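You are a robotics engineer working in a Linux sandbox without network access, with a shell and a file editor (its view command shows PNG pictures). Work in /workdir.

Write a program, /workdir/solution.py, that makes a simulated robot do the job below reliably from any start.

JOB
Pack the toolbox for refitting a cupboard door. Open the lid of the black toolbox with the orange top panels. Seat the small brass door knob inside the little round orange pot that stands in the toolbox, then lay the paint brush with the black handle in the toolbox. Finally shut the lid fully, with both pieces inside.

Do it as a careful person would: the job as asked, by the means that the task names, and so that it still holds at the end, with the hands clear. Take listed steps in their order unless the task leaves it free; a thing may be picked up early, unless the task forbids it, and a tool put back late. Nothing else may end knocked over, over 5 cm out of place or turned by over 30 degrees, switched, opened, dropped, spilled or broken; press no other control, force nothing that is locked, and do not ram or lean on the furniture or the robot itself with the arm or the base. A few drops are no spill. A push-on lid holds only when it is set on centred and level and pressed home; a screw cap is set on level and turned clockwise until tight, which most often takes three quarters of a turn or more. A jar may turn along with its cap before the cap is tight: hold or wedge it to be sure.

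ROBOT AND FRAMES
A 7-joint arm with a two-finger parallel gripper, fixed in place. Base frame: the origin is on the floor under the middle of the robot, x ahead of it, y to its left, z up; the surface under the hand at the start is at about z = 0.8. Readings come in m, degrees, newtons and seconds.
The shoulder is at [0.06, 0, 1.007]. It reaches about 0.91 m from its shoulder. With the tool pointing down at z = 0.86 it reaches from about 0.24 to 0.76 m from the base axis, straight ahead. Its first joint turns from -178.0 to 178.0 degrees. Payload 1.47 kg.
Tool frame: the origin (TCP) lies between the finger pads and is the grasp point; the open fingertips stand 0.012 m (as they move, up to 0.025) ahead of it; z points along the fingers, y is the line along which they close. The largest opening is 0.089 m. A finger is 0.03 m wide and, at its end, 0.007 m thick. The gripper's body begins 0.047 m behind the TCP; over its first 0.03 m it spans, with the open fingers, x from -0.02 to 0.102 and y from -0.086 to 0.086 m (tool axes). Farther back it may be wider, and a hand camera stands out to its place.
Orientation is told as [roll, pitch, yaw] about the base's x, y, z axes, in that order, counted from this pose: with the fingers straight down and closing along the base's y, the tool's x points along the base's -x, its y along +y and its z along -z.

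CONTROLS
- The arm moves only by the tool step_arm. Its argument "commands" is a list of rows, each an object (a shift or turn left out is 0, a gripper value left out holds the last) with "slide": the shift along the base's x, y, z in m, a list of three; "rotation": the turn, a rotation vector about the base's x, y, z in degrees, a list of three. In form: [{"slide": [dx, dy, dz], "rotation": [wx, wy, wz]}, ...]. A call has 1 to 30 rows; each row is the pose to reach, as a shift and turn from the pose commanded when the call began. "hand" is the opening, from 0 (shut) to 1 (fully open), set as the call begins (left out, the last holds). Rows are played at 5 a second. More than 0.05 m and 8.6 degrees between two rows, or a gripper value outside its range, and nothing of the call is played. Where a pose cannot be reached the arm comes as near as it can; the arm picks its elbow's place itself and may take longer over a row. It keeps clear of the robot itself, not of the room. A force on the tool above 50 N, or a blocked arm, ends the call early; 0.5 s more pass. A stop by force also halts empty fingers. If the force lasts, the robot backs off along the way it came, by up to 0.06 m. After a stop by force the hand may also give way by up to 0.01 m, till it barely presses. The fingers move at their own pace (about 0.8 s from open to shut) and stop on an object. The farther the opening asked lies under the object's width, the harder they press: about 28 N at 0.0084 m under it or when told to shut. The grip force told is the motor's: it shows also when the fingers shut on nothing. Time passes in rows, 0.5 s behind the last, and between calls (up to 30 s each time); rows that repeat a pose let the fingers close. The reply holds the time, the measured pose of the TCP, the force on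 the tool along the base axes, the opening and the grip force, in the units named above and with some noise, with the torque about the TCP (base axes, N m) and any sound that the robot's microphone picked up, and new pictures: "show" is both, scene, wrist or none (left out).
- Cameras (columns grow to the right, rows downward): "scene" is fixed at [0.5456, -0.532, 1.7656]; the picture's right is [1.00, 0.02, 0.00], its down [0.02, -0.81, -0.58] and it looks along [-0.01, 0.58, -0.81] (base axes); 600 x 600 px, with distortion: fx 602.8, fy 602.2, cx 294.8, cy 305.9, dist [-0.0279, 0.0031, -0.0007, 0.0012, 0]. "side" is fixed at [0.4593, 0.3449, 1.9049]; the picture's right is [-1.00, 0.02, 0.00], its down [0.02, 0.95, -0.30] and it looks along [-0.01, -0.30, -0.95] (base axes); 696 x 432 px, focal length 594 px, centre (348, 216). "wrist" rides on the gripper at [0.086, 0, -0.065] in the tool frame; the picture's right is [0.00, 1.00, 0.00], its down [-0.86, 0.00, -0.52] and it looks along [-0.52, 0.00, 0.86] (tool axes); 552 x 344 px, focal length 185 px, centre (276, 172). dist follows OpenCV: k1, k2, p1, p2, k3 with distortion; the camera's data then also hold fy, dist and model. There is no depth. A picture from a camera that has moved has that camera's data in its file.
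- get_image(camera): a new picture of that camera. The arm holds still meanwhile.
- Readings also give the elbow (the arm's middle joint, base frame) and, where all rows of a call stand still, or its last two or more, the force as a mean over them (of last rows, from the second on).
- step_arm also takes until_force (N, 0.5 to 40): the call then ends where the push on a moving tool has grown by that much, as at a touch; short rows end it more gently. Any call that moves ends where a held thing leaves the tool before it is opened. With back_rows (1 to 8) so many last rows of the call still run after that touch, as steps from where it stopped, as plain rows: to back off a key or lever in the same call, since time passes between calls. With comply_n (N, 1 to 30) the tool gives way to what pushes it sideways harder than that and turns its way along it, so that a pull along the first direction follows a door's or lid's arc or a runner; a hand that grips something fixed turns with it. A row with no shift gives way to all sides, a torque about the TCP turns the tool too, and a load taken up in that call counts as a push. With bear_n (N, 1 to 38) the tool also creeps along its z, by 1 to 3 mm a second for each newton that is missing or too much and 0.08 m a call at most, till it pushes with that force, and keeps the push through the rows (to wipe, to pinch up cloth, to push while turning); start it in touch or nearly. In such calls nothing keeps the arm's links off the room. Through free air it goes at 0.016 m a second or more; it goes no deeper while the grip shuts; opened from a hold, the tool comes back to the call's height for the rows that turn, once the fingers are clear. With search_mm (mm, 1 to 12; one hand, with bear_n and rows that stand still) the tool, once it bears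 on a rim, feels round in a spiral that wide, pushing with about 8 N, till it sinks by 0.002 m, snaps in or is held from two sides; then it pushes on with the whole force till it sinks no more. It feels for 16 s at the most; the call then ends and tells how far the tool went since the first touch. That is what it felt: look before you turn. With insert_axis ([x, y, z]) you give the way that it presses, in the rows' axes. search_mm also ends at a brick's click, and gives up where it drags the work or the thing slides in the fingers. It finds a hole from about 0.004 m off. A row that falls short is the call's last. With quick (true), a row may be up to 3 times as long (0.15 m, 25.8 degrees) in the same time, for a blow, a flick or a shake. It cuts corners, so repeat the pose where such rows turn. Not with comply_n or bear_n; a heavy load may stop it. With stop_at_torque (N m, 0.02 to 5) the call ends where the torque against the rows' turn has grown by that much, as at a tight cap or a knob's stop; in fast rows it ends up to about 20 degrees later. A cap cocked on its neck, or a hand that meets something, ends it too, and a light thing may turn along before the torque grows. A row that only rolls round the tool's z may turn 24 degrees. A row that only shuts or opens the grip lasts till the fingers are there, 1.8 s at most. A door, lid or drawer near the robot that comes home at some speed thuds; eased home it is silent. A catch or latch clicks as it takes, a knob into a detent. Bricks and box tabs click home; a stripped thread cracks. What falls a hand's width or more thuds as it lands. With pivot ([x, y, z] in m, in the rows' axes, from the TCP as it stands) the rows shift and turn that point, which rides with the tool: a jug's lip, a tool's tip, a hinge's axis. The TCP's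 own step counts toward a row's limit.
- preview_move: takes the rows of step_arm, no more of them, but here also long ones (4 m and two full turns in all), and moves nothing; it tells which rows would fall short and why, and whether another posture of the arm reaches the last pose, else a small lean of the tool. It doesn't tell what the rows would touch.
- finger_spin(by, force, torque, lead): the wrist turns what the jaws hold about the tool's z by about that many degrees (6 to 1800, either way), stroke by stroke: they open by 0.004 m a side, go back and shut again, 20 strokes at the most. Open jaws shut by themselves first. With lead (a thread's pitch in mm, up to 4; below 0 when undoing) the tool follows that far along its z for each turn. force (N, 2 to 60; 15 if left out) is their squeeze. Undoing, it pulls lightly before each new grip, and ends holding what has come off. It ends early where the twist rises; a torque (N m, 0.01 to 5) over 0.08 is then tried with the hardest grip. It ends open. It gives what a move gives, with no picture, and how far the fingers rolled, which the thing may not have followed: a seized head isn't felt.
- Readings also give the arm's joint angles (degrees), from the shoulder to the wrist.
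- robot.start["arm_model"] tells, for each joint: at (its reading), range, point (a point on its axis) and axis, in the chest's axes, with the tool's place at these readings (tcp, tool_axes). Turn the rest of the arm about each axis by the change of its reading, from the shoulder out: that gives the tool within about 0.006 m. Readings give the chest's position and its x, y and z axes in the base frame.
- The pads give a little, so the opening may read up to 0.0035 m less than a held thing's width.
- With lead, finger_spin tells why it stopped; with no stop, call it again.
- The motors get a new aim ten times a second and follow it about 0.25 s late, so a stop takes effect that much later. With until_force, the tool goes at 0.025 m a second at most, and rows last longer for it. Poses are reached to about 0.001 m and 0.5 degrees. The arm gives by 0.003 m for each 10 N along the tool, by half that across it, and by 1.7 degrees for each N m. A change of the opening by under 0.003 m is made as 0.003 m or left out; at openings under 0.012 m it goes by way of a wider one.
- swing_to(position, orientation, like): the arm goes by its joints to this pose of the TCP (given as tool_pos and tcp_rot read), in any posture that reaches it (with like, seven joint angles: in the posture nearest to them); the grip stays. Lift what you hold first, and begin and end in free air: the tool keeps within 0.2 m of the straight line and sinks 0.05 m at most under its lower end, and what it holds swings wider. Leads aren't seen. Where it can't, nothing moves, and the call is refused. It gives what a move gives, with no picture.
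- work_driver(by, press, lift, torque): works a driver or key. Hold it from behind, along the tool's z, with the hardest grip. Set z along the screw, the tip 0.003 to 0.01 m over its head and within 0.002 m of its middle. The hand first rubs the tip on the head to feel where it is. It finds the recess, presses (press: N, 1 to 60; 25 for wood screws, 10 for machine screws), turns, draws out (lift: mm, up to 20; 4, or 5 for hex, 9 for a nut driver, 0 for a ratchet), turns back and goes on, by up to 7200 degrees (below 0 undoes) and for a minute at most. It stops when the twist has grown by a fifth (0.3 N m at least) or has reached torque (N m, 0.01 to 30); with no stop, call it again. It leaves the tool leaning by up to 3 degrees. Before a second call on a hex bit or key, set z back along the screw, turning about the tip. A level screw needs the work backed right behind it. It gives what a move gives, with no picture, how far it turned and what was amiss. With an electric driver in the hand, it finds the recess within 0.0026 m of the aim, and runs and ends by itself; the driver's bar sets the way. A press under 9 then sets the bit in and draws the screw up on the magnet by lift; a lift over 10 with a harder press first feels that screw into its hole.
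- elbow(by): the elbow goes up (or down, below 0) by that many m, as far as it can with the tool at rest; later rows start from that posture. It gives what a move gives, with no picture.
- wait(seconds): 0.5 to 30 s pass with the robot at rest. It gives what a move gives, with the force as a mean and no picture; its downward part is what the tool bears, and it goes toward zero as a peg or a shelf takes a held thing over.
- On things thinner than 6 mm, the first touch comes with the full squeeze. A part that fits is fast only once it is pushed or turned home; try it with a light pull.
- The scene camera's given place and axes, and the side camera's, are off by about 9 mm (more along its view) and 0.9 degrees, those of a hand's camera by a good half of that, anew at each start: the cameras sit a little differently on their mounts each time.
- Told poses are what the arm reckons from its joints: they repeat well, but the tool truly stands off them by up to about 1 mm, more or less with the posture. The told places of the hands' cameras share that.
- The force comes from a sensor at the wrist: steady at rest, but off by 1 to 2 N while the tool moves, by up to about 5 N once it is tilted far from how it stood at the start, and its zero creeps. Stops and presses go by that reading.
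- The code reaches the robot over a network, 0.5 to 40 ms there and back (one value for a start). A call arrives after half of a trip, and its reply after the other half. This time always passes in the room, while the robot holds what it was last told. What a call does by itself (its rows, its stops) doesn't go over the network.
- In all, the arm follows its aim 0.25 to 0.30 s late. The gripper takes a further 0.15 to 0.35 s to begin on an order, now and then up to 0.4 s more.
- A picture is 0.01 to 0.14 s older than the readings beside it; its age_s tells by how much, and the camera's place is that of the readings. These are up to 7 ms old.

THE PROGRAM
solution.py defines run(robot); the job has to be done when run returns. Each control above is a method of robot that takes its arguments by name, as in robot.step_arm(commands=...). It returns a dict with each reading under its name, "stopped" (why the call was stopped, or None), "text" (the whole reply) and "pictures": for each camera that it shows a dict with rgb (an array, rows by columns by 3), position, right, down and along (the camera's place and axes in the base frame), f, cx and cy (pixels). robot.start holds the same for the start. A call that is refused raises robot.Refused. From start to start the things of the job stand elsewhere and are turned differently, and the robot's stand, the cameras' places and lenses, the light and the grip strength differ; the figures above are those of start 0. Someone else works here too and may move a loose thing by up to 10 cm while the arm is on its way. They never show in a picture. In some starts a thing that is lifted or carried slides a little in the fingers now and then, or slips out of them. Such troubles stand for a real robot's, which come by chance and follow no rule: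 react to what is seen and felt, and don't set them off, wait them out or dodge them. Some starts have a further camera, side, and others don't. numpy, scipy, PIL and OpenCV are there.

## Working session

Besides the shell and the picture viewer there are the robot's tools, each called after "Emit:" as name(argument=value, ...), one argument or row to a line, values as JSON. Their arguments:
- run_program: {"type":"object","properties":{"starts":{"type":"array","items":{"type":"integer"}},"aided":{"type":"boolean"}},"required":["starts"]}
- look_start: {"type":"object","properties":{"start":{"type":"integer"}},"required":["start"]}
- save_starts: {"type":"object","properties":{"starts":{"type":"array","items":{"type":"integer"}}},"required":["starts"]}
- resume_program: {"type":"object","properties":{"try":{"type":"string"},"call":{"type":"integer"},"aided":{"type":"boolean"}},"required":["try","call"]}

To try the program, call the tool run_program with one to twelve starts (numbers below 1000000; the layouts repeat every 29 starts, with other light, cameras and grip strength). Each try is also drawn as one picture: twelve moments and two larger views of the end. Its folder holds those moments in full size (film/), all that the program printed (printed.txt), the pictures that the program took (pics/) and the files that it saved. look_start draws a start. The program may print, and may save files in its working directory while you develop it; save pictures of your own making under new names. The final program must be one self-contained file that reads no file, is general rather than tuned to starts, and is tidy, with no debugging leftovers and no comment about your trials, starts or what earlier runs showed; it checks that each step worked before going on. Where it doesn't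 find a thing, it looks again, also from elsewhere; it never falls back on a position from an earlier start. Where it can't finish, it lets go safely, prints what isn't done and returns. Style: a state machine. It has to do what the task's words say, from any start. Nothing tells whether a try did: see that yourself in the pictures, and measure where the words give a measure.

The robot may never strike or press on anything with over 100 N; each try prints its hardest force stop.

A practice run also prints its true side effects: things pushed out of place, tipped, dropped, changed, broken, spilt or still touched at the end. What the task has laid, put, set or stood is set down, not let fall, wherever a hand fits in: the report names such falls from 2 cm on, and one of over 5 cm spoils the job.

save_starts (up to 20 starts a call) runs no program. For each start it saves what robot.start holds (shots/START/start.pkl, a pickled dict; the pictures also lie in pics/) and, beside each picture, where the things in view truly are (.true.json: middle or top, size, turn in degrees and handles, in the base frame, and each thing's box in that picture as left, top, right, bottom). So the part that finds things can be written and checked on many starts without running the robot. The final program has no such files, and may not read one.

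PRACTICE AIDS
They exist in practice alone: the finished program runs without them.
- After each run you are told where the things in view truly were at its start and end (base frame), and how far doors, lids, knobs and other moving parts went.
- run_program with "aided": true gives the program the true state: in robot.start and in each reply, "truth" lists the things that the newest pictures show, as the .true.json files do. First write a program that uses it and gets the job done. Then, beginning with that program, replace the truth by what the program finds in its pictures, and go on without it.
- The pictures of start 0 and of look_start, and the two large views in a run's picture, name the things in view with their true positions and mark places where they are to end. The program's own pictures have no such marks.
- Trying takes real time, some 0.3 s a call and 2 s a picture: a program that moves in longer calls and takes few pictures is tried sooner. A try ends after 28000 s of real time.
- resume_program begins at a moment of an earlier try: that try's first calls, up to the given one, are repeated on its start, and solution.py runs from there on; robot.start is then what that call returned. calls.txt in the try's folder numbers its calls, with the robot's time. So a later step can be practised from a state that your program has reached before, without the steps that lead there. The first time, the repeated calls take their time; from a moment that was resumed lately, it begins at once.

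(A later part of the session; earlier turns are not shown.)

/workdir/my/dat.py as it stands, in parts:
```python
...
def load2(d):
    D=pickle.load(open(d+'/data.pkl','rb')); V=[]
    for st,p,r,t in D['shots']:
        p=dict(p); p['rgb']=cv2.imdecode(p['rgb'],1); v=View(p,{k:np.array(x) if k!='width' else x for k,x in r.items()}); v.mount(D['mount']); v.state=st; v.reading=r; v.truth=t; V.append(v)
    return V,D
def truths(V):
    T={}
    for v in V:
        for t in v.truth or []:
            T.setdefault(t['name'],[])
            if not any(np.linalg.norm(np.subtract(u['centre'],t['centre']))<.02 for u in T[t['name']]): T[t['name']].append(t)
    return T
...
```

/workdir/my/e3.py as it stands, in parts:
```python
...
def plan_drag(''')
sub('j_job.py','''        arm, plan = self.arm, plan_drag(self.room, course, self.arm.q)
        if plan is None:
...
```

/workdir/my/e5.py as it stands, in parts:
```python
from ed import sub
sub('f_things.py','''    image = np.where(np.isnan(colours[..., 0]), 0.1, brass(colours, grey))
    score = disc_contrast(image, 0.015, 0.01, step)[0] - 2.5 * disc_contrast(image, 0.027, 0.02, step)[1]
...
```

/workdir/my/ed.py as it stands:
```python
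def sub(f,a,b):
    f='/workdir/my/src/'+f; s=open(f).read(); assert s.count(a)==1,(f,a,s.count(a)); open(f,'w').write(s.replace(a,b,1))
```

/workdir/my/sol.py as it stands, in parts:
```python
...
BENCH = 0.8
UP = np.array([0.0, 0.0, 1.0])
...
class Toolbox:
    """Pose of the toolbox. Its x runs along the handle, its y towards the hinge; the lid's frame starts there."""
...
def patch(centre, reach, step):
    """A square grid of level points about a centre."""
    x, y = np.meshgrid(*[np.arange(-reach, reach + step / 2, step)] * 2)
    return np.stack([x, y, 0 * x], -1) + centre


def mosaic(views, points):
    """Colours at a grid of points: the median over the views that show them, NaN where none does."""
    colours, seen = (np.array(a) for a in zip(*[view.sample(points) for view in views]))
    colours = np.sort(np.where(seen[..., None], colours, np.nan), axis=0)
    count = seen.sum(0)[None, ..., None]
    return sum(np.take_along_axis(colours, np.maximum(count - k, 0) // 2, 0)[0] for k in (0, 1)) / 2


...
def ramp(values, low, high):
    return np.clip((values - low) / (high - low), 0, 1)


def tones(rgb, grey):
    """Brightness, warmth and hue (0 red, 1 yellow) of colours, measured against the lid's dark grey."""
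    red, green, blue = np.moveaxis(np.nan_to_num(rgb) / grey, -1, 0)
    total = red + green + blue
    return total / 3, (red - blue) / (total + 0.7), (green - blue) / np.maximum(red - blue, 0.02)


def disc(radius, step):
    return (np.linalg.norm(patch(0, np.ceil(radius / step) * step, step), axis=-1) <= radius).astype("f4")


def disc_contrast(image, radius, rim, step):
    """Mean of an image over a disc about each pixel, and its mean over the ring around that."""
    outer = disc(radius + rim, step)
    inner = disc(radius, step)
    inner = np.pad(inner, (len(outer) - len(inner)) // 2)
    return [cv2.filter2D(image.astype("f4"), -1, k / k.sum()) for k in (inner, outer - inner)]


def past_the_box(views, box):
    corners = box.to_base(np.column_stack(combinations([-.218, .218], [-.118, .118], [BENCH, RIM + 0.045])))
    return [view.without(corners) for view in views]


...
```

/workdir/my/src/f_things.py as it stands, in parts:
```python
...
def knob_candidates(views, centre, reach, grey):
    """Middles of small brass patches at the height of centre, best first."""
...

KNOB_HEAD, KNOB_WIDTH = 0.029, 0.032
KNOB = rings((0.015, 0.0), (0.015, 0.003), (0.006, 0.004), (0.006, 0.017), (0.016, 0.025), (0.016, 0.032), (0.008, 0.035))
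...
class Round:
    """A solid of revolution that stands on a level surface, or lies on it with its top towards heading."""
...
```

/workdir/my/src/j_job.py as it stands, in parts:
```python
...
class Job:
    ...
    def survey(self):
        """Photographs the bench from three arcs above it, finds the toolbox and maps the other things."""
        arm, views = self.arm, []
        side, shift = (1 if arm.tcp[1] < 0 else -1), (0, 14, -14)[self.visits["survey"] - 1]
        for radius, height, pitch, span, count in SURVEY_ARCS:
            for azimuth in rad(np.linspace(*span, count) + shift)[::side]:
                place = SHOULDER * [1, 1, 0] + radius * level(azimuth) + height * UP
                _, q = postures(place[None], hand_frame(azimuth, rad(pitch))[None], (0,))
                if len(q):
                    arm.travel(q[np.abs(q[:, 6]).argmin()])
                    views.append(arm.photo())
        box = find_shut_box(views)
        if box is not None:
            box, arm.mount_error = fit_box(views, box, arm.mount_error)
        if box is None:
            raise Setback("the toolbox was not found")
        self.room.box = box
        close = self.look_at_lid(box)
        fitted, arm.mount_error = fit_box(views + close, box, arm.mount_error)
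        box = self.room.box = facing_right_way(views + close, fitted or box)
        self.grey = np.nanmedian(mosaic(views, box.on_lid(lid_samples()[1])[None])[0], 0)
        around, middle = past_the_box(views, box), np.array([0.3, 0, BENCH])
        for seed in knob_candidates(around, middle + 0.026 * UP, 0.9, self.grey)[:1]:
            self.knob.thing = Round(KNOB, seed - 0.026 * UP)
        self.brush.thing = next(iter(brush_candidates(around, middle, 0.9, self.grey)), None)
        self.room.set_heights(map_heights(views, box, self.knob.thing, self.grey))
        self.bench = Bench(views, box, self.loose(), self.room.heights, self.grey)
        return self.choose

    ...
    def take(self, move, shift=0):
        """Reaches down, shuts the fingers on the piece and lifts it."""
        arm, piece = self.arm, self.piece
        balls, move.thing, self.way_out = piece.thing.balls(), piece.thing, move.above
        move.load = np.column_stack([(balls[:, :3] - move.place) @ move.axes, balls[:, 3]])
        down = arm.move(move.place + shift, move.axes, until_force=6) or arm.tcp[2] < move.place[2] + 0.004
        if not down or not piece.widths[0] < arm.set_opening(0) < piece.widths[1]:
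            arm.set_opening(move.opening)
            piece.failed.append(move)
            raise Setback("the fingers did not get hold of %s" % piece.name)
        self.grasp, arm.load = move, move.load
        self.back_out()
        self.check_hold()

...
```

View /workdir/my/v.png

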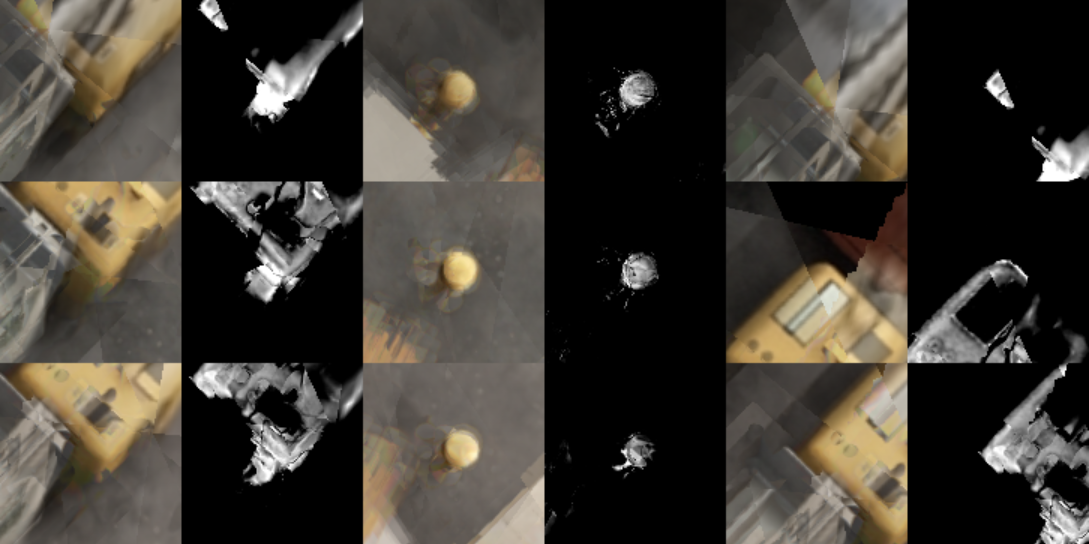

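```bash
cd /workdir/my; cat > e6.py <<'E'
from ed import sub
sub('f_things.py','''KNOB_HEAD, KNOB_WIDTH =''','''def spot_knob(views, centre, reach, grey):
    """The knob as a lone, round, yellow patch among all that is on the bench; None if there is none."""
    step = 0.003
    points = patch(centre + 0.026 * UP, reach, step)
    colours = mosaic(views, points)
    brightness, warm, hue = tones(colours, grey)
    yellow = ramp(warm, 0.03, 0.07) * ramp(hue, 0.52, 0.62) * (hue < 1.15) * (brightness > 0.6)
    yellow = np.where(np.isnan(colours[..., 0]), 0.2, yellow)
    rich = yellow * ramp(warm + 0.04 * ramp(brightness, 2.5, 3.2), 0.09, 0.13)
    rich = np.maximum(rich, 0.85 * cv2.morphologyEx(rich, cv2.MORPH_CLOSE, disc(0.01, step).astype("u1")))
    score = disc_contrast(rich, 0.015, 0.01, step)[0] - 2.5 * disc_contrast(yellow, 0.027, 0.02, step)[1]
    return Round(KNOB, points.reshape(-1, 3)[score.argmax()] - 0.026 * UP) if score.max() > 0.4 else None


KNOB_HEAD, KNOB_WIDTH =''')
sub('j_job.py','''        for seed in knob_candidates(around, middle + 0.026 * UP, 0.9, self.grey)[:1]:
            self.knob.thing = Round(KNOB, seed - 0.026 * UP)
''','''        self.knob.thing = spot_knob(around, middle, 0.9, self.grey)
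''')
sub('j_job.py','move.place[2] + 0.004','move.place[2] + 0.008')
E
PYTHONPATH=. python e6.py; ./mk.sh
cat > t58.py <<'E'
from dat import *
from multiprocessing import Pool
def one(d):
    try: V,D=load2(d)
    except Exception: return
    T=truths(V[:21]); 
    if D.get('grey') is None or 'cupboard knob' not in T: return
    views=[v for v in V if v.state=='survey'][:19]; box=Toolbox(*(D['box'] if D.get('home') is None else D['home']))
    k=spot_knob(past_the_box(views,box),np.array([.3,0,BENCH]),.9,D['grey'])
    return d.split('/')[-1],9 if k is None else np.linalg.norm((k.place-T['cupboard knob'][0]['centre'])[:2])
with Pool(2) as P: R=[r for r in P.map(one,sorted(glob.glob('/workdir/runs/01[6-9]_*')+glob.glob('/workdir/runs/02*'))) if r]
print(len(R),[r for r in R if r[1]>.01],np.percentile([r[1] for r in R],[50,90,100]))
E
python t58.py; cat src/h_plan.py
```

```text
52 [] [0.0028 0.0051 0.0081]


# ---------------------------------------------------------------- ways to work the lid

HANDLE_OPENING = 0.027
HANDLE_DEPTH = fingertip(HANDLE_THICKNESS) - 0.010
STAND_OFF = 0.035
LEANS = rad([-30, -15, 0, 15, 30, 42, 54, 64])
SWIVELS = (0, 35, -35, 70, -70)


def handle_pose(box, grip, back=0.0):
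    """Tool pose on the handle. grip: shift along the bar, side of the camera, lean along the bar, and the lean
    across it with the lid shut and open; between those the bar rolls in the fingers."""
    shift, side, along, shut, opened = grip
    axes = box.lid_axes() @ turn([1, 0, 0], shut + (opened - shut) * box.lid / LID_OPEN) @ hand_frame(side, along)
    bar = box.on_lid(HANDLE + np.multiply.outer(shift, [1, 0, 0]))
    return bar - (HANDLE_DEPTH + back) * axes[..., 2], axes


def handle_station(box, grips, back=0.0, opening=HANDLE_OPENING):
    return (*handle_pose(box, grips, back), {"opening": opening, "box": box, "close": True, "on_handle": True})


def handle_stations(boxes, grips):
    """Stations for taking the handle, leading it through these poses of the toolbox and letting go."""
    return ([handle_station(boxes[0], grips, back) for back in (STAND_OFF, 0)]
            + [handle_station(box, grips, 0, HANDLE_THICKNESS) for box in boxes[1:-1]]
            + [handle_station(boxes[-1], grips, back) for back in (0, STAND_OFF)])


def plan_swing(room, now=None):
    """Ways to swing the lid from where it stands, best first: a grip on the handle and the posture before it."""
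    grips = np.array(combinations([0, -0.025, 0.025], [0, np.pi], LEANS, rad([-45, -25, 0, 25, 45]),
                                  rad([-20, 0, 20, 35, 45, 54])))
    shift, _, along, shut, opened = grips
    cost = 6 * np.abs(shift) + 0.5 * along ** 2 + 0.3 * (shut ** 2 + opened ** 2) + 0.25 * np.abs(opened - shut)
    boxes = [room.box.with_lid(lid) for lid in np.linspace(LID_OPEN, 0, 6)]
    stations = [handle_station(boxes[0], grips)] + handle_stations(boxes, grips)
    return [(grips[:, index], track[1 if room.box.lid else -1]) for index, track, _ in motions(room, stations, cost, now, SWIVELS)]


# ---------------------------------------------------------------- ways to slide the toolbox

SLIDE_STEP = np.array([0.016, 0.016, rad(5)])
TWIST = rad(18)


def awkwardness(poses):
    """How far box poses lie, in degrees, outside those that let the arm reach round the lid and all of the floor.

    The lid must not open straight away from the robot, nor stand straight between it and the box.
    """
    offset = poses[:, :2] - SHOULDER[:2]
    distance = np.linalg.norm(offset, axis=1)
    hinge = np.degrees(np.abs(wrap(poses[:, 2] + np.pi / 2 - np.arctan2(offset[:, 1], offset[:, 0]))))
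    least = np.interp(distance, [0.35, 0.5, 0.6, 0.7, 0.8], [30, 52, 66, 76, 90])
    most = np.interp(distance, [0.5, 0.6, 0.75, 0.8], [170, 138, 128, 115])
    return np.maximum(np.maximum(least - hinge, hinge - most), 0) + 300 * np.maximum(np.abs(distance - 0.54) - 0.2, 0)


def slide_tree(box, clearance, depth):
    """Poses that the box can be slid to without touching anything or leaving the bench.

    Returns a lattice of poses, the cost of getting to each, and the pose that each is best reached from.
    """
    index = np.indices((29, 29, 53)).reshape(3, -1).T
    poses, start = box.pose() + (index - [14, 14, 26]) * SLIDE_STEP, len(index) // 2
    x, y = combinations(np.linspace(-1, 1, 29), np.linspace(-1, 1, 17))
    edge = np.column_stack([x * HALF_LENGTH, y * HALF_WIDTH, 0 * x])[np.maximum(np.abs(x), np.abs(y)) == 1]
    gap = read_map(clearance, place_points(poses, edge)).min(1)
    support = read_map(depth, place_points(poses, np.array([[0, 0, 0], [0, 0.05, 0]]))).min(1)
    free = (gap > min(0.006, gap[start] - 0.002)) & (support > min(0.08, support[start] - 0.002))
    toll = 1 + 3 * ramp(gap, 0.03, 0.0) ** 2
    links = []
    for step in np.indices((3, 3, 3)).reshape(3, -1).T[:13] - 1:
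        a = np.flatnonzero(free & ((index + step >= 0) & (index + step <= index[-1])).all(1))
        b = a + step @ [29 * 53, 53, 1]
        length = np.linalg.norm(step * SLIDE_STEP * SLIDE_SCALE) * (toll[a] + toll[b]) / 2
        links.append(np.column_stack([length, a, b])[free[b]])
    length, a, b = np.vstack(links).T
    graph = sparse.csr_matrix((length, (a.astype(int), b.astype(int))), shape=(len(index),) * 2)
    cost, parents = dijkstra(graph, directed=False, indices=start, return_predecessors=True)
    return poses, cost + 0.03 * toll, parents


def slide_courses(box, clearance, depth):
    """Yields courses (rows of poses) that take the box to where it is easier to work at, the most promising first."""
    poses, cost, parents = slide_tree(box, clearance, depth)
    cost, tried = cost + 0.02 * awkwardness(poses), box.pose()
    for _ in range(30):
        cost[np.linalg.norm((poses - tried) * SLIDE_SCALE, axis=1) < 0.03] = np.inf
        chain = [cost.argmin()]
        if np.isinf(cost[chain[0]]):
            return
        while parents[chain[-1]] >= 0:
            chain.append(parents[chain[-1]])
        course, tried = poses[chain[::-1]], poses[chain[0]]
        course[1:-1] = (course[:-2] + 2 * course[1:-1] + course[2:]) / 4
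        yield course


def with_twist(course):
    """The toolbox along a course as the hand has to aim it: turned ahead, since it lags behind."""
    ahead = course + np.outer(np.sign(np.gradient(course[:, 2]).round(2)), [0, 0, TWIST])
    return [Toolbox(*pose) for pose in (course[0], *ahead[1:], course[-1])]


def plan_drag(room, course, now):
    """Ways to lead the shut box along a course, best first: a grip on the handle and the posture before it."""
    grips = np.array(combinations([0.0], [0, np.pi], LEANS, rad([0, -15, 15, -30, 30, -45, 45]), [0.0]))
    cost = grips[2] ** 2 + 2 * grips[3] ** 2
    stations = handle_stations(with_twist(course), grips)
    return [(grips[:, index], track[0]) for index, track, _ in motions(room, stations, cost, now, SWIVELS)]


# ---------------------------------------------------------------- ways to pick and place

PITCHES = rad([-42, -30, -20, -10, 0, 10, 20, 30, 42, 54, 64])


class Move:
    """A planned reach: the tool's pose at the thing, the place above it, and the arm's posture there."""

    def __init__(self, stations, index, track, cost, **details):
        self.place, self.axes = (part[index] for part in stations[0][:2])
        self.above, self.opening = stations[-1][0][index], stations[0][2]["opening"]
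        self.posture, self.cost = track[-1], cost
        self.__dict__.update({name: values[index] for name, values in details.items()})

    def resembles(self, other, within=0.02):
        return np.linalg.norm(self.place - other.place) < within and np.trace(self.axes.T @ other.axes) > 2.6


def reaches(room, place, axes, opening, lift, cost, now, **details):
    """The straight reaches down to these tool poses that the arm can make, cheapest first."""
    arguments = {"opening": opening, "close": True}
    stations = [(place + share * lift, axes, arguments) for share in (0, 0.45, 1)]
    return [Move(stations, *found, **details) for found in motions(room, stations, cost, now) if np.isfinite(found[2])]


def tip_drop(axes, opening):
    """How far the lowest corner of the fingertips lies below their middle."""
    return 0.015 * np.abs(axes[..., 2, 0]) + (opening / 2 + 0.007) * np.abs(axes[..., 2, 1])


def pick_lift(floor, axes):
    return 0.14 * UP if floor > BENCH else 0.09 * unit(1.5 * UP - axes[..., 2])


def mismatch_cost(places, pitch, weight):
    """Cost of the best of these ways to set a thing down, for each pitch of the hand that it is picked with."""
    costs, pitches = np.array([(np.inf, 0)] + [(move.cost, move.pitch) for move in places]).T
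    change = pitches - pitch[:, None]
    return np.where(np.abs(change) < rad(35), costs + weight * change ** 2, np.inf).min(1)


class Piece:
    """A thing to be handled: where it was last seen, and how far it has got."""

    def __init__(self, parkings):
        self.thing, self.near, self.doubted = None, np.array([0.55, 0.0, BENCH]), np.zeros(3)
        self.stowed = self.abandoned = False
        self.fetches, self.parkings_left = 0, parkings
        self.failed = []

    def untried(self, moves):
        """The moves, with those that are like one that failed put last."""
        return sorted(moves, key=lambda move: move.cost + 2 * sum(map(move.resembles, self.failed)))

    def plan_pick(self, room, places=None, now=None):
        """The best way to take the piece, or None; given places, it has to suit one of them.

        Where a mapped thing stands too close, the fingers may feel their way down beside it.
        """
        moves = self.picks(room, self.thing, places, now)
        if not moves and read_map(distance_map(SHOULDER, room.heights > LOW_THINGS), self.thing.points()).min() < 0.03:
            moves = self.picks(room.without(self.thing.points(), 0.025), self.thing, places, now)
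            for move in moves:
                move.cost -= 60 * min(room.hand_gap(move.place[None], move.axes[None], move.opening, close=True)[0], 0)
        return self.untried(moves)[0] if moves else None

    def attitudes(self, grasp):
        """Ways to stand the piece as it is held, best first: the thing, and the tool's place and axes on it."""
        return [(self.thing, grasp.place, grasp.axes)]

    def plan_parking(self, room, bench, clearance, grasp, now):
        """A way to put the piece, so held, on a bare part of the bench where it can be taken with the lid open."""
        opened = room.with_box(room.box.with_lid(LID_OPEN))
        clearance = np.minimum(clearance, distance_map(SHOULDER, bench.cords | (room.box.footprint_distance(GRID) < 0.015)))
        spots = GRID[::3, ::3][(bench.bare & (bench.depth > 0.04) & (np.abs(GRID_RADIUS - 0.55) < 0.25))[::3, ::3]]
        index, spin = combinations(np.arange(len(spots)), rad(np.arange(0, 360, 20)))
        poses, places = np.column_stack([spots[index, :2], spin]), self.places(opened)
        for thing, place, axes in self.attitudes(grasp):
            points = place_points(poses, thing.points()[::4] - thing.place)
            gap = np.minimum(read_map(clearance, points), read_map(bench.depth, points) - 0.015).min(1)
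            free, gap = poses[gap > 0.012], gap[gap > 0.012]
            place = place_points(free, (place - thing.place + (BENCH + 0.001) * UP)[None])[:, 0]
            axes = turn(UP, free[:, 2]) @ axes
            cost = (ramp(gap, 0.05, 0.0) + 2 * ramp(opened.box.distances(place + 0.2 * UP)[0], 0.22, 0.0)
                    + 8 * np.maximum(np.abs(np.linalg.norm((place - SHOULDER)[:, :2], axis=1) - 0.5) - 0.12, 0)
                    + np.linalg.norm(place - grasp.place, axis=1))
            chosen = []
            for move in self.untried(reaches(room, place, axes, grasp.opening, pick_lift(BENCH, axes), cost, now, pose=free)):
                if len(chosen) < 16 and not any(move.resembles(other, 0.07) for other in chosen):
                    move.thing = thing.moved([*move.pose[:2], BENCH], move.pose[2])
                    move.cost += min([pick.cost for pick in self.picks(opened, move.thing, places, None)] + [np.inf])
                    chosen.append(move)
            chosen = [move for move in self.untried(chosen) if np.isfinite(move.cost)]
            if chosen:
                return chosen[0]
        return None


class KnobPiece(Piece):
    name, widths, slack = "the knob", (0.024, 0.049), 0.012
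    find = staticmethod(find_knob)

    def recheck(self, first, second, box, grey):
        """How far the knob lies off its place in a second view; None if it has gone."""
        seen = find_knob(second, self.thing.place, 0.03, box, grey)
        if seen is None or seen.upright != self.thing.upright or np.linalg.norm(seen.place - self.thing.place) > 0.012:
            return None
        return seen.place - self.thing.place

    def picks(self, room, knob, places, now):
        """Ways to take the knob by its head. If it lies, the best ones lean in from the head's end, to stand it up."""
        facing, pitch, roll, aside = combinations(rad(np.arange(0, 360, 15)), PITCHES, rad([0, -12, 12, -24, 24]), [0, -0.009, 0.009])
        heading = facing + (knob.heading or 0)
        axes = hand_frame(heading, pitch, roll)
        cost = 0.5 * pitch ** 2 + 0.3 * np.maximum(-pitch, 0) + 12 * roll ** 2 + 120 * np.abs(aside)
        if knob.upright:
            point, opening = (KNOB_HEAD - 0.005 * bool(self.failed)) * UP, 0.056
            cost += 0 if places is None else mismatch_cost(places, pitch, 2.0)
        else:
            point, opening = KNOB_WIDTH / 2 * UP + 0.004 * level(knob.heading), 0.06
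            rights = (np.cos(facing) > 0.99) & (pitch < rad(-15)) | (np.cos(facing) < -0.99) & (pitch > rad(50))
            cost += 3 * ~rights + 3 * np.sin(2 * facing) ** 2
        depth = np.minimum((point[2] - 0.002 - tip_drop(axes, KNOB_WIDTH)) / -axes[:, 2, 2], 0.007)
        place = knob.place + point + aside[:, None] * level(heading) - (fingertip(KNOB_WIDTH) - depth)[:, None] * axes[..., 2]
        return reaches(room, place, axes, opening, pick_lift(knob.place[2], axes), cost, now, pitch=pitch)

    def attitudes(self, grasp):
        """A knob that has fallen over is stood up again if the grip allows that; a little tilt rights itself."""
        knob, stood = self.thing, []
        for tilt in [] if knob.upright or abs(grasp.axes[:, 1] @ level(knob.heading)) > 0.3 else rad([90, 76]):
            spin = turn(np.cross(level(knob.heading), UP), tilt)
            grip = spin @ (grasp.place - knob.place - KNOB_WIDTH / 2 * UP)
            stood.append((Round(KNOB, knob.place), knob.place + 0.018 * UP + grip, spin @ grasp.axes))
        return stood + super().attitudes(grasp)

    def places(self, room, grasp=None, now=None):
        """Ways to hold the knob in the pot's mouth. As long as the pot has not been seen, either end of the box will do."""
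        ends = [-0.6 * HALF_LENGTH, 0.6 * HALF_LENGTH] if room.pot is None else [room.pot.place[0]]
        x, heading, pitch, roll = combinations(ends, room.box.yaw + rad(np.arange(0, 360, 15)), PITCHES, rad([0, -10, 10, -20, 20]))
        pot = room.box.to_base(np.column_stack([x, 0 * x + (0 if room.pot is None else room.pot.place[1]), 0 * x + FLOOR]))
        axes, tip = hand_frame(heading, pitch, roll), fingertip(KNOB_WIDTH)
        middle = apply(axes, 0.004 * UP if grasp is None else grasp.load[0, :3] * [1, 0, 1] - tip * UP)
        tips = pot - middle * [1, 1, 0] + (POT_HEIGHT + 0.002 + tip_drop(axes, KNOB_WIDTH + 0.006))[:, None] * UP
        cost = 1.5 * pitch ** 2 + 5 * roll ** 2 + (0 if grasp is None else 4 * (pitch - grasp.pitch) ** 2)
        return reaches(room, tips - tip * axes[..., 2], axes, KNOB_WIDTH + 0.006, 0.125 * UP, cost, now, pitch=pitch)


class PotPiece(Piece):
    """A pot that lies on its side is taken by its two ends, tilted past its tipping point and let down on its base."""
    name, widths, slack = "the pot", (0.036, 0.05), 0.012
    REACH = fingertip(POT_HEIGHT) + 0.011

    def picks(self, room, pot, places, now):
        side, pitch = combinations(rad([90, -90]), PITCHES)
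        axes = hand_frame(pot.heading + side, pitch)
        cost = pitch ** 2 + [min([move.cost for move in places if move.side == s] + [np.inf]) for s in side]
        place = pot.place + POT_RADIUS * UP - self.REACH * axes[..., 2]
        return reaches(room.without_pot(), place, axes, POT_HEIGHT + 0.02, 0.15 * UP, cost, now, side=side)

    def places(self, room, grasp=None, now=None):
        """Ways to tip the pot over so that it comes to stand as near to where it lay as there is room."""
        room, shifts = room.without_pot(), np.arange(-0.04, 0.041, 0.008)
        x, y, heading, tilt = combinations(shifts, shifts, rad(np.arange(0, 360, 15)), rad([44, 52, 60]))
        spot, tilted = room.pot.place + np.column_stack([x, y, 0 * x]), turn(UP, heading) @ turn([0, -1, 0], tilt)
        middle = spot + POT_RADIUS * level(heading) + apply(tilted, [POT_HEIGHT / 2, 0, POT_RADIUS])
        held = middle[:, None] + np.swapaxes(tilted @ (POT - POT_HEIGHT / 2 * UP)[:, ::-1].T, 1, 2)
        spare = room.floor_spare(np.concatenate([held, spot[:, None] + POT], 1))
        index, side, pitch = combinations(np.flatnonzero(spare > 0.002), rad([90, -90]) if grasp is None else [grasp.side], PITCHES[:-2])
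        axes = room.box.axes @ tilted[index] @ hand_frame(side, pitch)
        cost = (30 * np.hypot(x, y) + 3 * (rad(60) - tilt) + ramp(spare, 0.012, 0))[index] + pitch ** 2
        place = room.box.to_base(middle[index]) - self.REACH * axes[..., 2]
        return reaches(room, place, axes, POT_HEIGHT + 0.008, -0.17 * axes[..., 2], cost, now, side=side)


class BrushPiece(Piece):
    name, widths, slack = "the brush", (0.01, 0.027), 0.022
    find = staticmethod(find_brush)
    GRIPS = list(zip(*combinations([-0.035, -0.06, -0.085], [0, np.pi])))
    WIDTH, RELEASE = 0.021, 0.027

    def recheck(self, first, second, box, grey):
        return np.zeros(3) if looks_the_same(first, second, self.thing) else None

    def picks(self, room, brush, places, now):
        """Ways to take the brush by its handle; a grip is a place along the brush and the side of the camera."""
        grip, pitch, roll = combinations(range(len(self.GRIPS)), PITCHES, rad([0, -8, 8, -16, 16, -24, 24, -32, 32]))
        along, side = np.array(self.GRIPS)[grip].T
        axes = hand_frame(brush.yaw + side, pitch, roll)
        depth = (BRUSH_THICKNESS / 2 - 0.001 - tip_drop(axes, self.RELEASE)) / -axes[:, 2, 2]
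        point = brush.place + along[:, None] * brush.axes[:, 0] + BRUSH_THICKNESS / 2 * UP
        place = point - (fingertip(self.WIDTH) - depth)[:, None] * axes[..., 2]
        cost = 0.8 * pitch ** 2 + 8 * roll ** 2 + 8 * (along.max() - along)
        for i in range(len(self.GRIPS) if places is not None else 0):
            cost[grip == i] += mismatch_cost([move for move in places if move.grip == i], pitch[grip == i], 8.0)
        return reaches(room, place, axes, 0.034, pick_lift(brush.place[2], axes), cost, now, grip=grip, pitch=pitch, depth=depth)

    def places(self, room, grasp=None, now=None):
        """Ways to lay the brush on the box's floor, as it is held or else with any grip."""
        if grasp is None:
            return [move for grip in range(len(self.GRIPS)) for move in self.lays(room, grip, PITCHES, 0.004, 0.0, now)]
        changes = rad([0, -10, 10, -20, 20, -34, 34])
        return self.lays(room, grasp.grip, grasp.pitch + changes, grasp.depth, 8 * changes ** 2, now)

    def lays(self, room, grip, pitches, depth, pitch_cost, now):
        (along, side), (beds, spare) = self.GRIPS[grip], brush_beds(room)
        bed, which, roll = combinations(range(len(beds)), range(len(pitches)), rad([0, -7, 7, -14, 14, -21, 21]))
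        yaw, pitch = room.box.yaw + beds[bed, 2], pitches[which]
        axes = hand_frame(yaw + side, pitch, roll)
        height = np.maximum(BRUSH_THICKNESS / 2 + 0.02 * np.abs(roll), tip_drop(axes, self.RELEASE) - depth * axes[:, 2, 2])
        point = room.box.to_base(beds[bed] * [1, 1, 0]) + along * level(yaw) + (FLOOR + height)[:, None] * UP
        place = point - (fingertip(self.WIDTH) - depth) * axes[..., 2]
        cost = (0.5 * pitches ** 2 + pitch_cost)[which] + 3 * roll ** 2 + 1.5 * ramp(spare[bed], 0.018, 0) ** 2
        return reaches(room, place, axes, self.RELEASE, 0.145 * UP, cost, now, pitch=pitch, grip=grip + 0 * bed, bed=beds[bed])


def brush_beds(room):
    """Poses in the box's frame where the brush lies free on the floor, and their room to spare."""
    beds = np.column_stack(combinations(np.arange(-0.075, 0.076, 0.025), np.arange(-0.064, 0.065, 0.004),
                                        rad(np.add.outer([0, 180], [0, -7, 7, -15, 15, -25, 25]))))
    spare = room.floor_spare(place_points(beds, brush_outline() + (FLOOR + 0.015) * UP))
    return beds[spare > 0.005], spare[spare > 0.005]
```

Emit:
run_program(
  starts=[206,217,223,225,226,227,228,229],
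  aided=true,
)

```text
start 206: the program ran to its end; ended at 218 s after 127 calls; force stops 0; side effects: none; picture: runs/026_start206/film.png
truly, at the start (base frame, m): toolbox lid middle [0.456, -0.179, 0.935], turned to -0.0 degrees (shut 0.0, open 105.0); cupboard knob middle [0.441, -0.715, 0.817], turned 102.0 degrees; back box middle [0.58, -0.163, 0.828], turned -80.0 degrees; paint brush middle [0.698, -0.427, 0.808], turned 47.0 degrees; toolbox middle [0.456, -0.179, 0.857], turned 10.0 degrees; ultrasonic bath start button middle [0.224, -0.455, 0.881], slid to -0.0 (shut 0.0, open 0.004)
truly, at the end (base frame, m): toolbox lid middle [0.458, -0.179, 0.935], turned to -0.0 degrees (shut 0.0, open 105.0); cupboard knob middle [0.586, -0.17, 0.827], turned -175.0 degrees; paint brush middle [0.425, -0.137, 0.814], turned 10.0 degrees; toolbox middle [0.458, -0.179, 0.857], turned 10.0 degrees; paint brush middle [0.658, -0.373, 0.808], turned 42.0 degrees
truly, parts that move: toolbox lid turns from 0 (shut) to 105 (open) degrees: -0 at the start, -0 to 105 on the way, -0 at the end; ultrasonic bath start button slides from 0 (shut) to 4 (open) mm: -0 at the start, -0 to -0 on the way, -0 at the end; fuse tester switch turns from 0 (shut) to 56 (open) degrees: -0 at the start, -0 to -0 on the way, -0 at the end
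The toolbox is packed and shut.
434 s real, 218 sim

start 217: the program ran to its end; ended at 217 s after 129 calls; force stops 0; side effects: none; picture: runs/026_start217/film.png
truly, at the start (base frame, m): toolbox lid middle [0.6, -0.022, 0.935], turned to -0.0 degrees (shut 0.0, open 105.0); cupboard knob middle [0.619, -0.629, 0.817], turned 161.0 degrees; back box middle [0.725, -0.017, 0.828], turned -86.0 degrees; paint brush middle [0.839, -0.286, 0.808], turned 47.0 degrees; toolbox middle [0.6, -0.021, 0.857], turned 4.0 degrees
truly, at the end (base frame, m): toolbox lid middle [0.6, -0.021, 0.935], turned to -0.0 degrees (shut 0.0, open 105.0); cupboard knob middle [0.719, -0.008, 0.827], turned 177.0 degrees; back box middle [0.725, -0.015, 0.828], turned -87.0 degrees; paint brush middle [0.552, -0.074, 0.814], turned -168.0 degrees; toolbox middle [0.6, -0.021, 0.857], turned 4.0 degrees
truly, parts that move: toolbox lid turns from 0 (shut) to 105 (open) degrees: -0 at the start, -0 to 105 on the way, -0 at the end; hot air station switch turns from 0 (shut) to 56 (open) degrees: -0 at the start, -0 to -0 on the way, -0 at the end; fuse tester switch turns from 0 (shut) to 56 (open) degrees: -0 at the start, -0 to -0 on the way, -0 at the end; ultrasonic bath start button slides from 0 (shut) to 4 (open) mm: -0 at the start, -0 to -0 on the way, -0 at the end; hot air station heat dial turns from 0 (shut) to 180 (open) degrees: 0 at the start, 0 to 0 on the way, 0 at the end
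The toolbox is packed and shut.
425 s real, 217 sim

start 223: the program ran to its end; ended at 317 s after 195 calls; force stops 0; side effects: none; picture: runs/026_start223/film.png
truly, at the start (base frame, m): toolbox lid middle [0.321, -0.356, 0.935], turned to -0.0 degrees (shut 0.0, open 105.0); cupboard knob middle [0.894, -0.178, 0.817], turned -130.0 degrees; paint brush middle [0.569, -0.08, 0.808], turned 137.0 degrees; toolbox middle [0.32, -0.356, 0.857], turned 119.0 degrees
truly, at the end (base frame, m): toolbox lid middle [0.321, -0.356, 0.935], turned to -0.0 degrees (shut 0.0, open 105.0); cupboard knob middle [0.261, -0.253, 0.827], turned 5.0 degrees; paint brush middle [0.294, -0.398, 0.814], turned -68.0 degrees; toolbox middle [0.32, -0.356, 0.857], turned 119.0 degrees; paint brush middle [0.513, -0.121, 0.808], turned 133.0 degrees; paper strip middle [0.548, -0.116, 0.8], its own corners [[0.62, -0.284, 0.8], [0.716, -0.189, 0.8], [0.476, 0.052, 0.8], [0.38, -0.043, 0.8]], 100% lying open
truly, parts that move: toolbox lid turns from 0 (shut) to 105 (open) degrees: -0 at the start, -0 to 105 on the way, -0 at the end; ultrasonic bath start button slides from 0 (shut) to 4 (open) mm: -0 at the start, -0 to -0 on the way, -0 at the end; fuse tester switch turns from 0 (shut) to 56 (open) degrees: -0 at the start, -0 to -0 on the way, -0 at the end
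fetch: the fingers did not get hold of the knob
stow: the arm was stopped on its way: the held thing left the tool; the commanded pose is now the measured one
fetch: the fingers did not get hold of the brush
fetch: the fingers did not get hold of the brush
The toolbox is packed and shut.
554 s real, 317 sim

start 225: the program ran to its end; ended at 212 s after 129 calls; force stops 0; side effects: none; picture: runs/026_start225/film.png
truly, at the start (base frame, m): toolbox lid middle [0.334, -0.263, 0.935], turned to -0.0 degrees (shut 0.0, open 105.0); cupboard knob middle [0.944, -0.12, 0.817], turned -64.0 degrees; paint brush middle [0.604, -0.045, 0.808], turned 137.0 degrees; toolbox middle [0.334, -0.264, 0.857], turned 176.0 degrees
truly, at the end (base frame, m): toolbox lid middle [0.334, -0.263, 0.935], turned to -0.0 degrees (shut 0.0, open 105.0); cupboard knob middle [0.219, -0.248, 0.827], turned 125.0 degrees; paint brush middle [0.364, -0.216, 0.814], turned 4.0 degrees; toolbox middle [0.334, -0.263, 0.857], turned 176.0 degrees
truly, parts that move: toolbox lid turns from 0 (shut) to 105 (open) degrees: -0 at the start, -0 to 105 on the way, -0 at the end; ultrasonic bath start button slides from 0 (shut) to 4 (open) mm: -0 at the start, -0 to -0 on the way, -0 at the end
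The toolbox is packed and shut.
409 s real, 212 sim

start 226: the program ran to its end; ended at 325 s after 196 calls; force stops 0; side effects: none; picture: runs/026_start226/film.png
truly, at the start (base frame, m): toolbox lid middle [0.45, 0.17, 0.935], turned to -0.0 degrees (shut 0.0, open 105.0); cupboard knob middle [0.84, -0.208, 0.817], turned 32.0 degrees; paint brush middle [0.795, 0.191, 0.808], turned 92.0 degrees; toolbox middle [0.45, 0.17, 0.857], turned -45.0 degrees
truly, at the end (base frame, m): toolbox lid middle [0.448, 0.173, 0.935], turned to -0.0 degrees (shut 0.0, open 105.0); cupboard knob middle [0.544, 0.089, 0.827], turned -142.0 degrees; paint brush middle [0.398, 0.154, 0.814], turned 146.0 degrees; toolbox middle [0.448, 0.173, 0.857], turned -41.0 degrees; ultrasonic bath start button middle [0.48, -0.163, 0.881], slid to -0.0 (shut 0.0, open 0.004)
truly, parts that move: toolbox lid turns from 0 (shut) to 105 (open) degrees: -0 at the start, -0 to 105 on the way, -0 at the end; ultrasonic bath start button slides from 0 (shut) to 4 (open) mm: -0 at the start, -0 to -0 on the way, -0 at the end; hot air station switch turns from 0 (shut) to 56 (open) degrees: -0 at the start, -0 to -0 on the way, -0 at the end; hot air station heat dial turns from 0 (shut) to 180 (open) degrees: 0 at the start, 0 to 0 on the way, 0 at the end; fuse tester switch turns from 0 (shut) to 56 (open) degrees: -0 at the start, -0 to -0 on the way, -0 at the end
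The toolbox is packed and shut.
615 s real, 325 sim

start 227: the program ran to its end; ended at 316 s after 202 calls; force stops 0; side effects: none; picture: runs/026_start227/film.png
truly, at the start (base frame, m): toolbox lid middle [0.802, 0.044, 0.935], turned to -0.0 degrees (shut 0.0, open 105.0); cupboard knob middle [0.259, 0.253, 0.817], turned -155.0 degrees; paint brush middle [0.455, -0.041, 0.808], turned -88.0 degrees; toolbox middle [0.802, 0.044, 0.857], turned 102.0 degrees
truly, at the end (base frame, m): toolbox lid middle [0.802, 0.038, 0.935], turned to -0.0 degrees (shut 0.0, open 105.0); cupboard knob middle [0.78, 0.162, 0.827], turned 88.0 degrees; paint brush middle [0.759, 0.002, 0.814], turned -85.0 degrees; toolbox middle [0.801, 0.038, 0.857], turned 101.0 degrees; ultrasonic bath start button middle [0.77, 0.313, 0.881], slid to -0.0 (shut 0.0, open 0.004); ultrasonic bath middle [0.78, 0.395, 0.855], turned -90.0 degrees; paint brush middle [0.52, -0.051, 0.808], turned -93.0 degrees; paper strip middle [0.493, -0.03, 0.8], its own corners [[0.561, 0.14, 0.8], [0.426, 0.14, 0.8], [0.425, -0.2, 0.8], [0.56, -0.2, 0.8]], 100% lying open
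truly, parts that move: toolbox lid turns from 0 (shut) to 105 (open) degrees: -0 at the start, -0 to 105 on the way, -0 at the end; ultrasonic bath start button slides from 0 (shut) to 4 (open) mm: -0 at the start, -0 to -0 on the way, -0 at the end; fuse tester switch turns from 0 (shut) to 56 (open) degrees: -0 at the start, -0 to -0 on the way, -0 at the end
fetch: the fingers did not get hold of the knob
The toolbox is packed and shut.
562 s real, 316 sim

start 228: the program ran to its end; ended at 211 s after 126 calls; force stops 0; side effects: none; picture: runs/026_start228/film.png
truly, at the start (base frame, m): toolbox lid middle [0.591, -0.15, 0.935], turned to -0.0 degrees (shut 0.0, open 105.0); cupboard knob middle [0.561, -0.648, 0.817], turned 105.0 degrees; paint brush middle [0.677, -0.475, 0.808], turned -124.0 degrees; toolbox middle [0.591, -0.15, 0.857], turned 41.0 degrees
truly, at the end (base frame, m): toolbox lid middle [0.592, -0.15, 0.935], turned to -0.0 degrees (shut 0.0, open 105.0); cupboard knob middle [0.691, -0.077, 0.827], turned -106.0 degrees; paint brush middle [0.544, -0.132, 0.814], turned 43.0 degrees; toolbox middle [0.592, -0.15, 0.857], turned 41.0 degrees; paint brush middle [0.729, -0.303, 0.808], turned 42.0 degrees; paper strip middle [0.733, -0.337, 0.8], its own corners [[0.565, -0.409, 0.8], [0.661, -0.505, 0.8], [0.901, -0.264, 0.8], [0.806, -0.169, 0.8]], 100% lying open
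truly, parts that move: toolbox lid turns from 0 (shut) to 105 (open) degrees: -0 at the start, -0 to 105 on the way, -0 at the end; ultrasonic bath start button slides from 0 (shut) to 4 (open) mm: -0 at the start, -0 to -0 on the way, -0 at the end; fuse tester switch turns from 0 (shut) to 56 (open) degrees: -0 at the start, -0 to -0 on the way, -0 at the end; hot air station switch turns from 0 (shut) to 56 (open) degrees: -0 at the start, -0 to -0 on the way, -0 at the end; hot air station heat dial turns from 0 (shut) to 180 (open) degrees: 0 at the start, 0 to 0 on the way, 0 at the end
The toolbox is packed and shut.
406 s real, 211 sim

start 229: the program ran to its end; ended at 198 s after 125 calls; force stops 0; side effects: none; picture: runs/026_start229/film.png
truly, at the start (base frame, m): toolbox lid middle [0.841, -0.037, 0.935], turned to -0.0 degrees (shut 0.0, open 105.0); cupboard knob middle [0.333, 0.298, 0.817], turned 176.0 degrees; paint brush middle [0.455, -0.041, 0.808], turned -88.0 degrees; toolbox middle [0.841, -0.037, 0.857], turned 168.0 degrees; stirring stick middle [0.34, 0.105, 0.803], turned -109.0 degrees; stirring stick middle [0.304, 0.117, 0.803], turned -109.0 degrees; paper sheet middle [0.315, 0.075, 0.8], its own corners [[0.387, 0.192, 0.8], [0.201, 0.153, 0.8], [0.242, -0.043, 0.8], [0.428, -0.003, 0.801]], 100% lying open; stirring stick middle [0.268, 0.129, 0.803], turned -107.0 degrees; paint kettle middle [0.317, -0.12, 0.843], turned 180.0 degrees; paper strip middle [0.493, -0.03, 0.8], its own corners [[0.561, 0.14, 0.8], [0.426, 0.14, 0.8], [0.425, -0.2, 0.8], [0.56, -0.2, 0.8]], 100% lying open
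truly, at the end (base frame, m): toolbox lid middle [0.841, -0.038, 0.935], turned to -0.0 degrees (shut 0.0, open 105.0); cupboard knob middle [0.717, -0.006, 0.827], turned 174.0 degrees; paint brush middle [0.86, -0.087, 0.814], turned -18.0 degrees; toolbox middle [0.841, -0.038, 0.857], turned 169.0 degrees; paint brush middle [0.52, -0.051, 0.808], turned -93.0 degrees; paper strip middle [0.493, -0.03, 0.8], its own corners [[0.561, 0.14, 0.8], [0.426, 0.14, 0.8], [0.425, -0.2, 0.8], [0.56, -0.2, 0.8]], 100% lying open; ultrasonic bath start button middle [0.77, 0.313, 0.881], slid to -0.0 (shut 0.0, open 0.004)
truly, parts that move: toolbox lid turns from 0 (shut) to 105 (open) degrees: -0 at the start, -0 to 105 on the way, -0 at the end; ultrasonic bath start button slides from 0 (shut) to 4 (open) mm: -0 at the start, -0 to -0 on the way, -0 at the end; fuse tester switch turns from 0 (shut) to 56 (open) degrees: -0 at the start, -0 to -0 on the way, -0 at the end
The toolbox is packed and shut.
388 s real, 198 sim
```

```bash
cd /workdir/my; cat lg.sh; grep -n -B12 -A6 "SETBACK" /workdir/runs/026_start223/log.txt | cut -c1-210 | head -110
```

```text
#!/bin/sh
for d in "$@"; do echo "== $d"; grep -vE "photo|^    |^  #" $d/log.txt | sed 's/array//g; s/np.float64//g; s/^STATE /> /' | cut -c1-150 | tr -s ' ' | awk '/^> /{printf "%s ", $2":"; next}{print}'; echo; grep -E "heard|REFUSED|left the tool|above 50|blocked" $d/log.txt | cut -c1-160; done
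38-  #63 photo 23
39-  #66 photo 24
40-pot [ 0.127 -0.007  0.806] True share 0.0 brush False
41-STATE fetch
42-  #69 photo 25
43-search the knob [ 0.894 -0.18   0.8  ] (array([ 0.892, -0.176,  0.8  ]), None)
44-  #71 t103 step_arm 1 {'hand': 0.629} [ 0.856 -0.166  0.928] w0.0559 F [-0.5  1.  -0.4] 
45-  #72 photo 26
46-pick the knob [ 0.88  -0.173  0.842] pitch/roll [42.  0.] cost 0.8  [ 0.004 -0.002  0.   ]
47-  #73 t108 step_arm 4 {'until_force': 6} [ 0.884 -0.175  0.841] w0.0559 F [-0.6  0.8 -0.4] 
48-  #74 t109 step_arm 1 {'hand': 0.0} [ 0.884 -0.175  0.842] w0.0000 F [-0.5  0.9 -0.6] 
49-  #75 t110 step_arm 1 {'hand': 0.629} [ 0.884 -0.175  0.842] w0.0559 F [-0.4  0.7 -0.4] 
50:SETBACK fetch the fingers did not get hold of the knob
51-STATE recover
52-  #76 t112 step_arm 4 {} [ 0.856 -0.166  0.928] w0.0559 F [-0.4  1.  -0.3] 
53-STATE inspect
54-  #79 t118 step_arm 1 {'hand': 1.0} [ 0.428 -0.397  1.02 ] w0.0887 F [ 0.6 -0.8 -0.1] 
55-  #80 photo 27
56-  #82 photo 28
--
79-pot [ 0.119 -0.002  0.806] True share 1.0 brush False
80-STATE fetch
81-  #108 photo 34
82-search the brush [ 0.566 -0.08   0.8  ] (array([ 0.568, -0.079,  0.8  ]), None)
83-  #111 t172 step_arm 1 {'hand': 0.382} [ 0.586 -0.096  0.918] w0.0343 F [-0.2 -0.1 -0.5] 
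84-  #112 photo 35
85-pick the brush [ 0.591 -0.101  0.828] pitch/roll [-10.   0.] cost 0.6 0 [0. 0. 0.]
86-  #113 t176 step_arm 3 {'until_force': 6} [ 0.591 -0.101  0.828] w0.0343 F [-0.2  0.  -0.3] 
87-  #114 t177 step_arm 1 {'hand': 0.0} [ 0.591 -0.101  0.828] w0.0201 F [-0.1  0.  -0.4] 
88-  #115 t179 step_arm 6 {} [ 0.586 -0.096  0.918] w0.0201 F [-0.2  0.  -1.1] 
89-STATE stow
90-  #116 t181 swing_to 0 {} [ 0.54  -0.245  0.966] w0.0000 F [-2.3 -4.5  1.1] the held thing left the tool; the commanded pose is now the measured one
91:SETBACK stow the arm was stopped on its way: the held thing left the tool; the commanded pose is now the measured one
92-STATE recover
93-  #117 t182 wait 0 {'seconds': 0.8} [ 0.543 -0.237  0.964] w0.0000 F [-0.1  0.  -0.4] 
94-STATE inspect
95-  #120 t188 step_arm 1 {'hand': 1.0} [ 0.34  -0.372  1.02 ] w0.0884 F [-0.1 -0.1 -0.4] 
96-  #121 photo 36
97-  #124 photo 37
98-pot [ 0.121 -0.002  0.806] True share 1.0 brush False
99-STATE fetch
100-  #126 photo 38
101-search the brush [ 0.54  -0.245  0.8  ] (array([ 0.561, -0.164,  0.8  ]), None)
102-  #128 photo 39
103-search the brush [ 0.561 -0.164  0.8  ] (array([ 0.557, -0.167,  0.8  ]), None)
104-  #130 t201 step_arm 1 {'hand': 0.382} [ 0.561 -0.201  0.916] w0.0343 F [-0.3 -0.2 -0.2] 
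105-  #131 photo 40
106-pick the brush [ 0.561 -0.202  0.826] pitch/roll [0. 0.] cost 0.6 1 [0. 0. 0.]
107-  #132 t205 step_arm 3 {'until_force': 6} [ 0.562 -0.202  0.84 ] w0.0340 F [-1.2 -0.1  1.5] stopped in row 3: the force on the tool changed by as much as was asked; the commanded pose now lies on the row's 
108-  #133 t206 step_arm 1 {'hand': 0.382} [ 0.561 -0.202  0.84 ] w0.0343 F [0.1 0.  2.1] 
109:SETBACK fetch the fingers did not get hold of the brush
110-STATE recover
111-  #134 t207 step_arm 3 {} [ 0.56  -0.201  0.915] w0.0343 F [ 0.  -0.2 -0.3] 
112-STATE inspect
113-  #136 t212 step_arm 1 {'hand': 1.0} [ 0.428 -0.395  1.02 ] w0.0887 F [ 0.3 -0.8  0. ] 
114-  #137 photo 41
115-  #139 photo 42
116-pot [ 0.123 -0.003  0.806] True share 1.0 brush False
117-STATE fetch
118-  #141 photo 43
119-search the brush [ 0.557 -0.167  0.8  ] (array([ 0.558, -0.167,  0.8  ]), None)
120-  #144 t224 step_arm 1 {'hand': 0.382} [ 0.561 -0.192  0.918] w0.0337 F [-0.3 -0.3 -0.2] 
121-  #145 photo 44
122-pick the brush [ 0.562 -0.198  0.828] pitch/roll [-10.   0.] cost 0.6 0 [0. 0. 0.]
123-  #146 t228 step_arm 3 {'until_force': 6} [ 0.562 -0.197  0.842] w0.0337 F [-1.   0.1  2. ] stopped in row 3: the force on the tool changed by as much as was asked; the commanded pose now lies on the row's 
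124-  #147 t229 step_arm 1 {'hand': 0.382} [ 0.562 -0.197  0.843] w0.0337 F [-1.  -0.6  2. ] 
125:SETBACK fetch the fingers did not get hold of the brush
126-STATE recover
127-  #148 t230 step_arm 3 {} [ 0.56  -0.192  0.917] w0.0337 F [-0.3 -0.5 -0.4] 
128-STATE inspect
129-  #151 t236 step_arm 1 {'hand': 1.0} [ 0.372 -0.363  1.02 ] w0.0887 F [-0.1 -0.6 -0.2] 
130-  #152 photo 45
131-  #154 photo 46
```

```bash
cd /workdir/my; grep -n -B10 -A16 "SETBACK" /workdir/runs/026_start227/log.txt | cut -c1-210 | head -60
```

```text
79-pot [ 0.126 -0.004  0.806] True share 7.228015e-20 brush False
80-STATE fetch
81-  #94 photo 28
82-search the knob [0.261 0.258 0.8  ] (array([0.259, 0.251, 0.8  ]), None)
83-  #96 t146 step_arm 1 {'hand': 0.629} [0.258 0.26  0.936] w0.0557 F [ 0.5  0.7 -0.1] 
84-  #97 photo 29
85-pick the knob [0.259 0.254 0.846] pitch/roll [10.  0.] cost 0.2  [-0.001  0.002  0.   ]
86-  #98 t150 step_arm 3 {'until_force': 6} [0.258 0.256 0.846] w0.0557 F [ 0.3  0.7 -0.1] 
87-  #99 t151 step_arm 1 {'hand': 0.0} [0.258 0.256 0.846] w0.0000 F [ 0.4  0.7 -0.2] 
88-  #100 t153 step_arm 1 {'hand': 0.629} [0.258 0.256 0.846] w0.0557 F [0.3 0.7 0. ] 
89:SETBACK fetch the fingers did not get hold of the knob
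90-STATE recover
91-  #101 t154 step_arm 3 {} [0.258 0.26  0.936] w0.0557 F [0.3 0.7 0.2] 
92-STATE inspect
93-  #104 t160 step_arm 1 {'hand': 1.0} [ 0.792 -0.043  1.007] w0.0887 F [ 0.7  0.9 -0.2] 
94-  #105 photo 30
95-  #107 photo 31
96-pot [ 0.124 -0.004  0.806] True share 8.83424e-19 brush False
97-STATE fetch
98-  #110 photo 32
99-search the knob [0.259 0.251 0.8  ] (array([0.32 , 0.297, 0.8  ]), None)
100-  #112 photo 33
101-search the knob [0.32  0.297 0.8  ] (array([0.319, 0.295, 0.8  ]), None)
102-  #114 t173 step_arm 1 {'hand': 0.629} [0.311 0.295 0.931] w0.0557 F [ 0.6  0.  -0.3] 
103-  #115 photo 34
104-pick the knob [0.316 0.295 0.841] pitch/roll [10.  0.] cost 0.2  [0.    0.003 0.   ]
105-  #116 t177 step_arm 4 {'until_force': 6} [0.316 0.298 0.841] w0.0557 F [ 0.4 -0.2 -0.2] 
```

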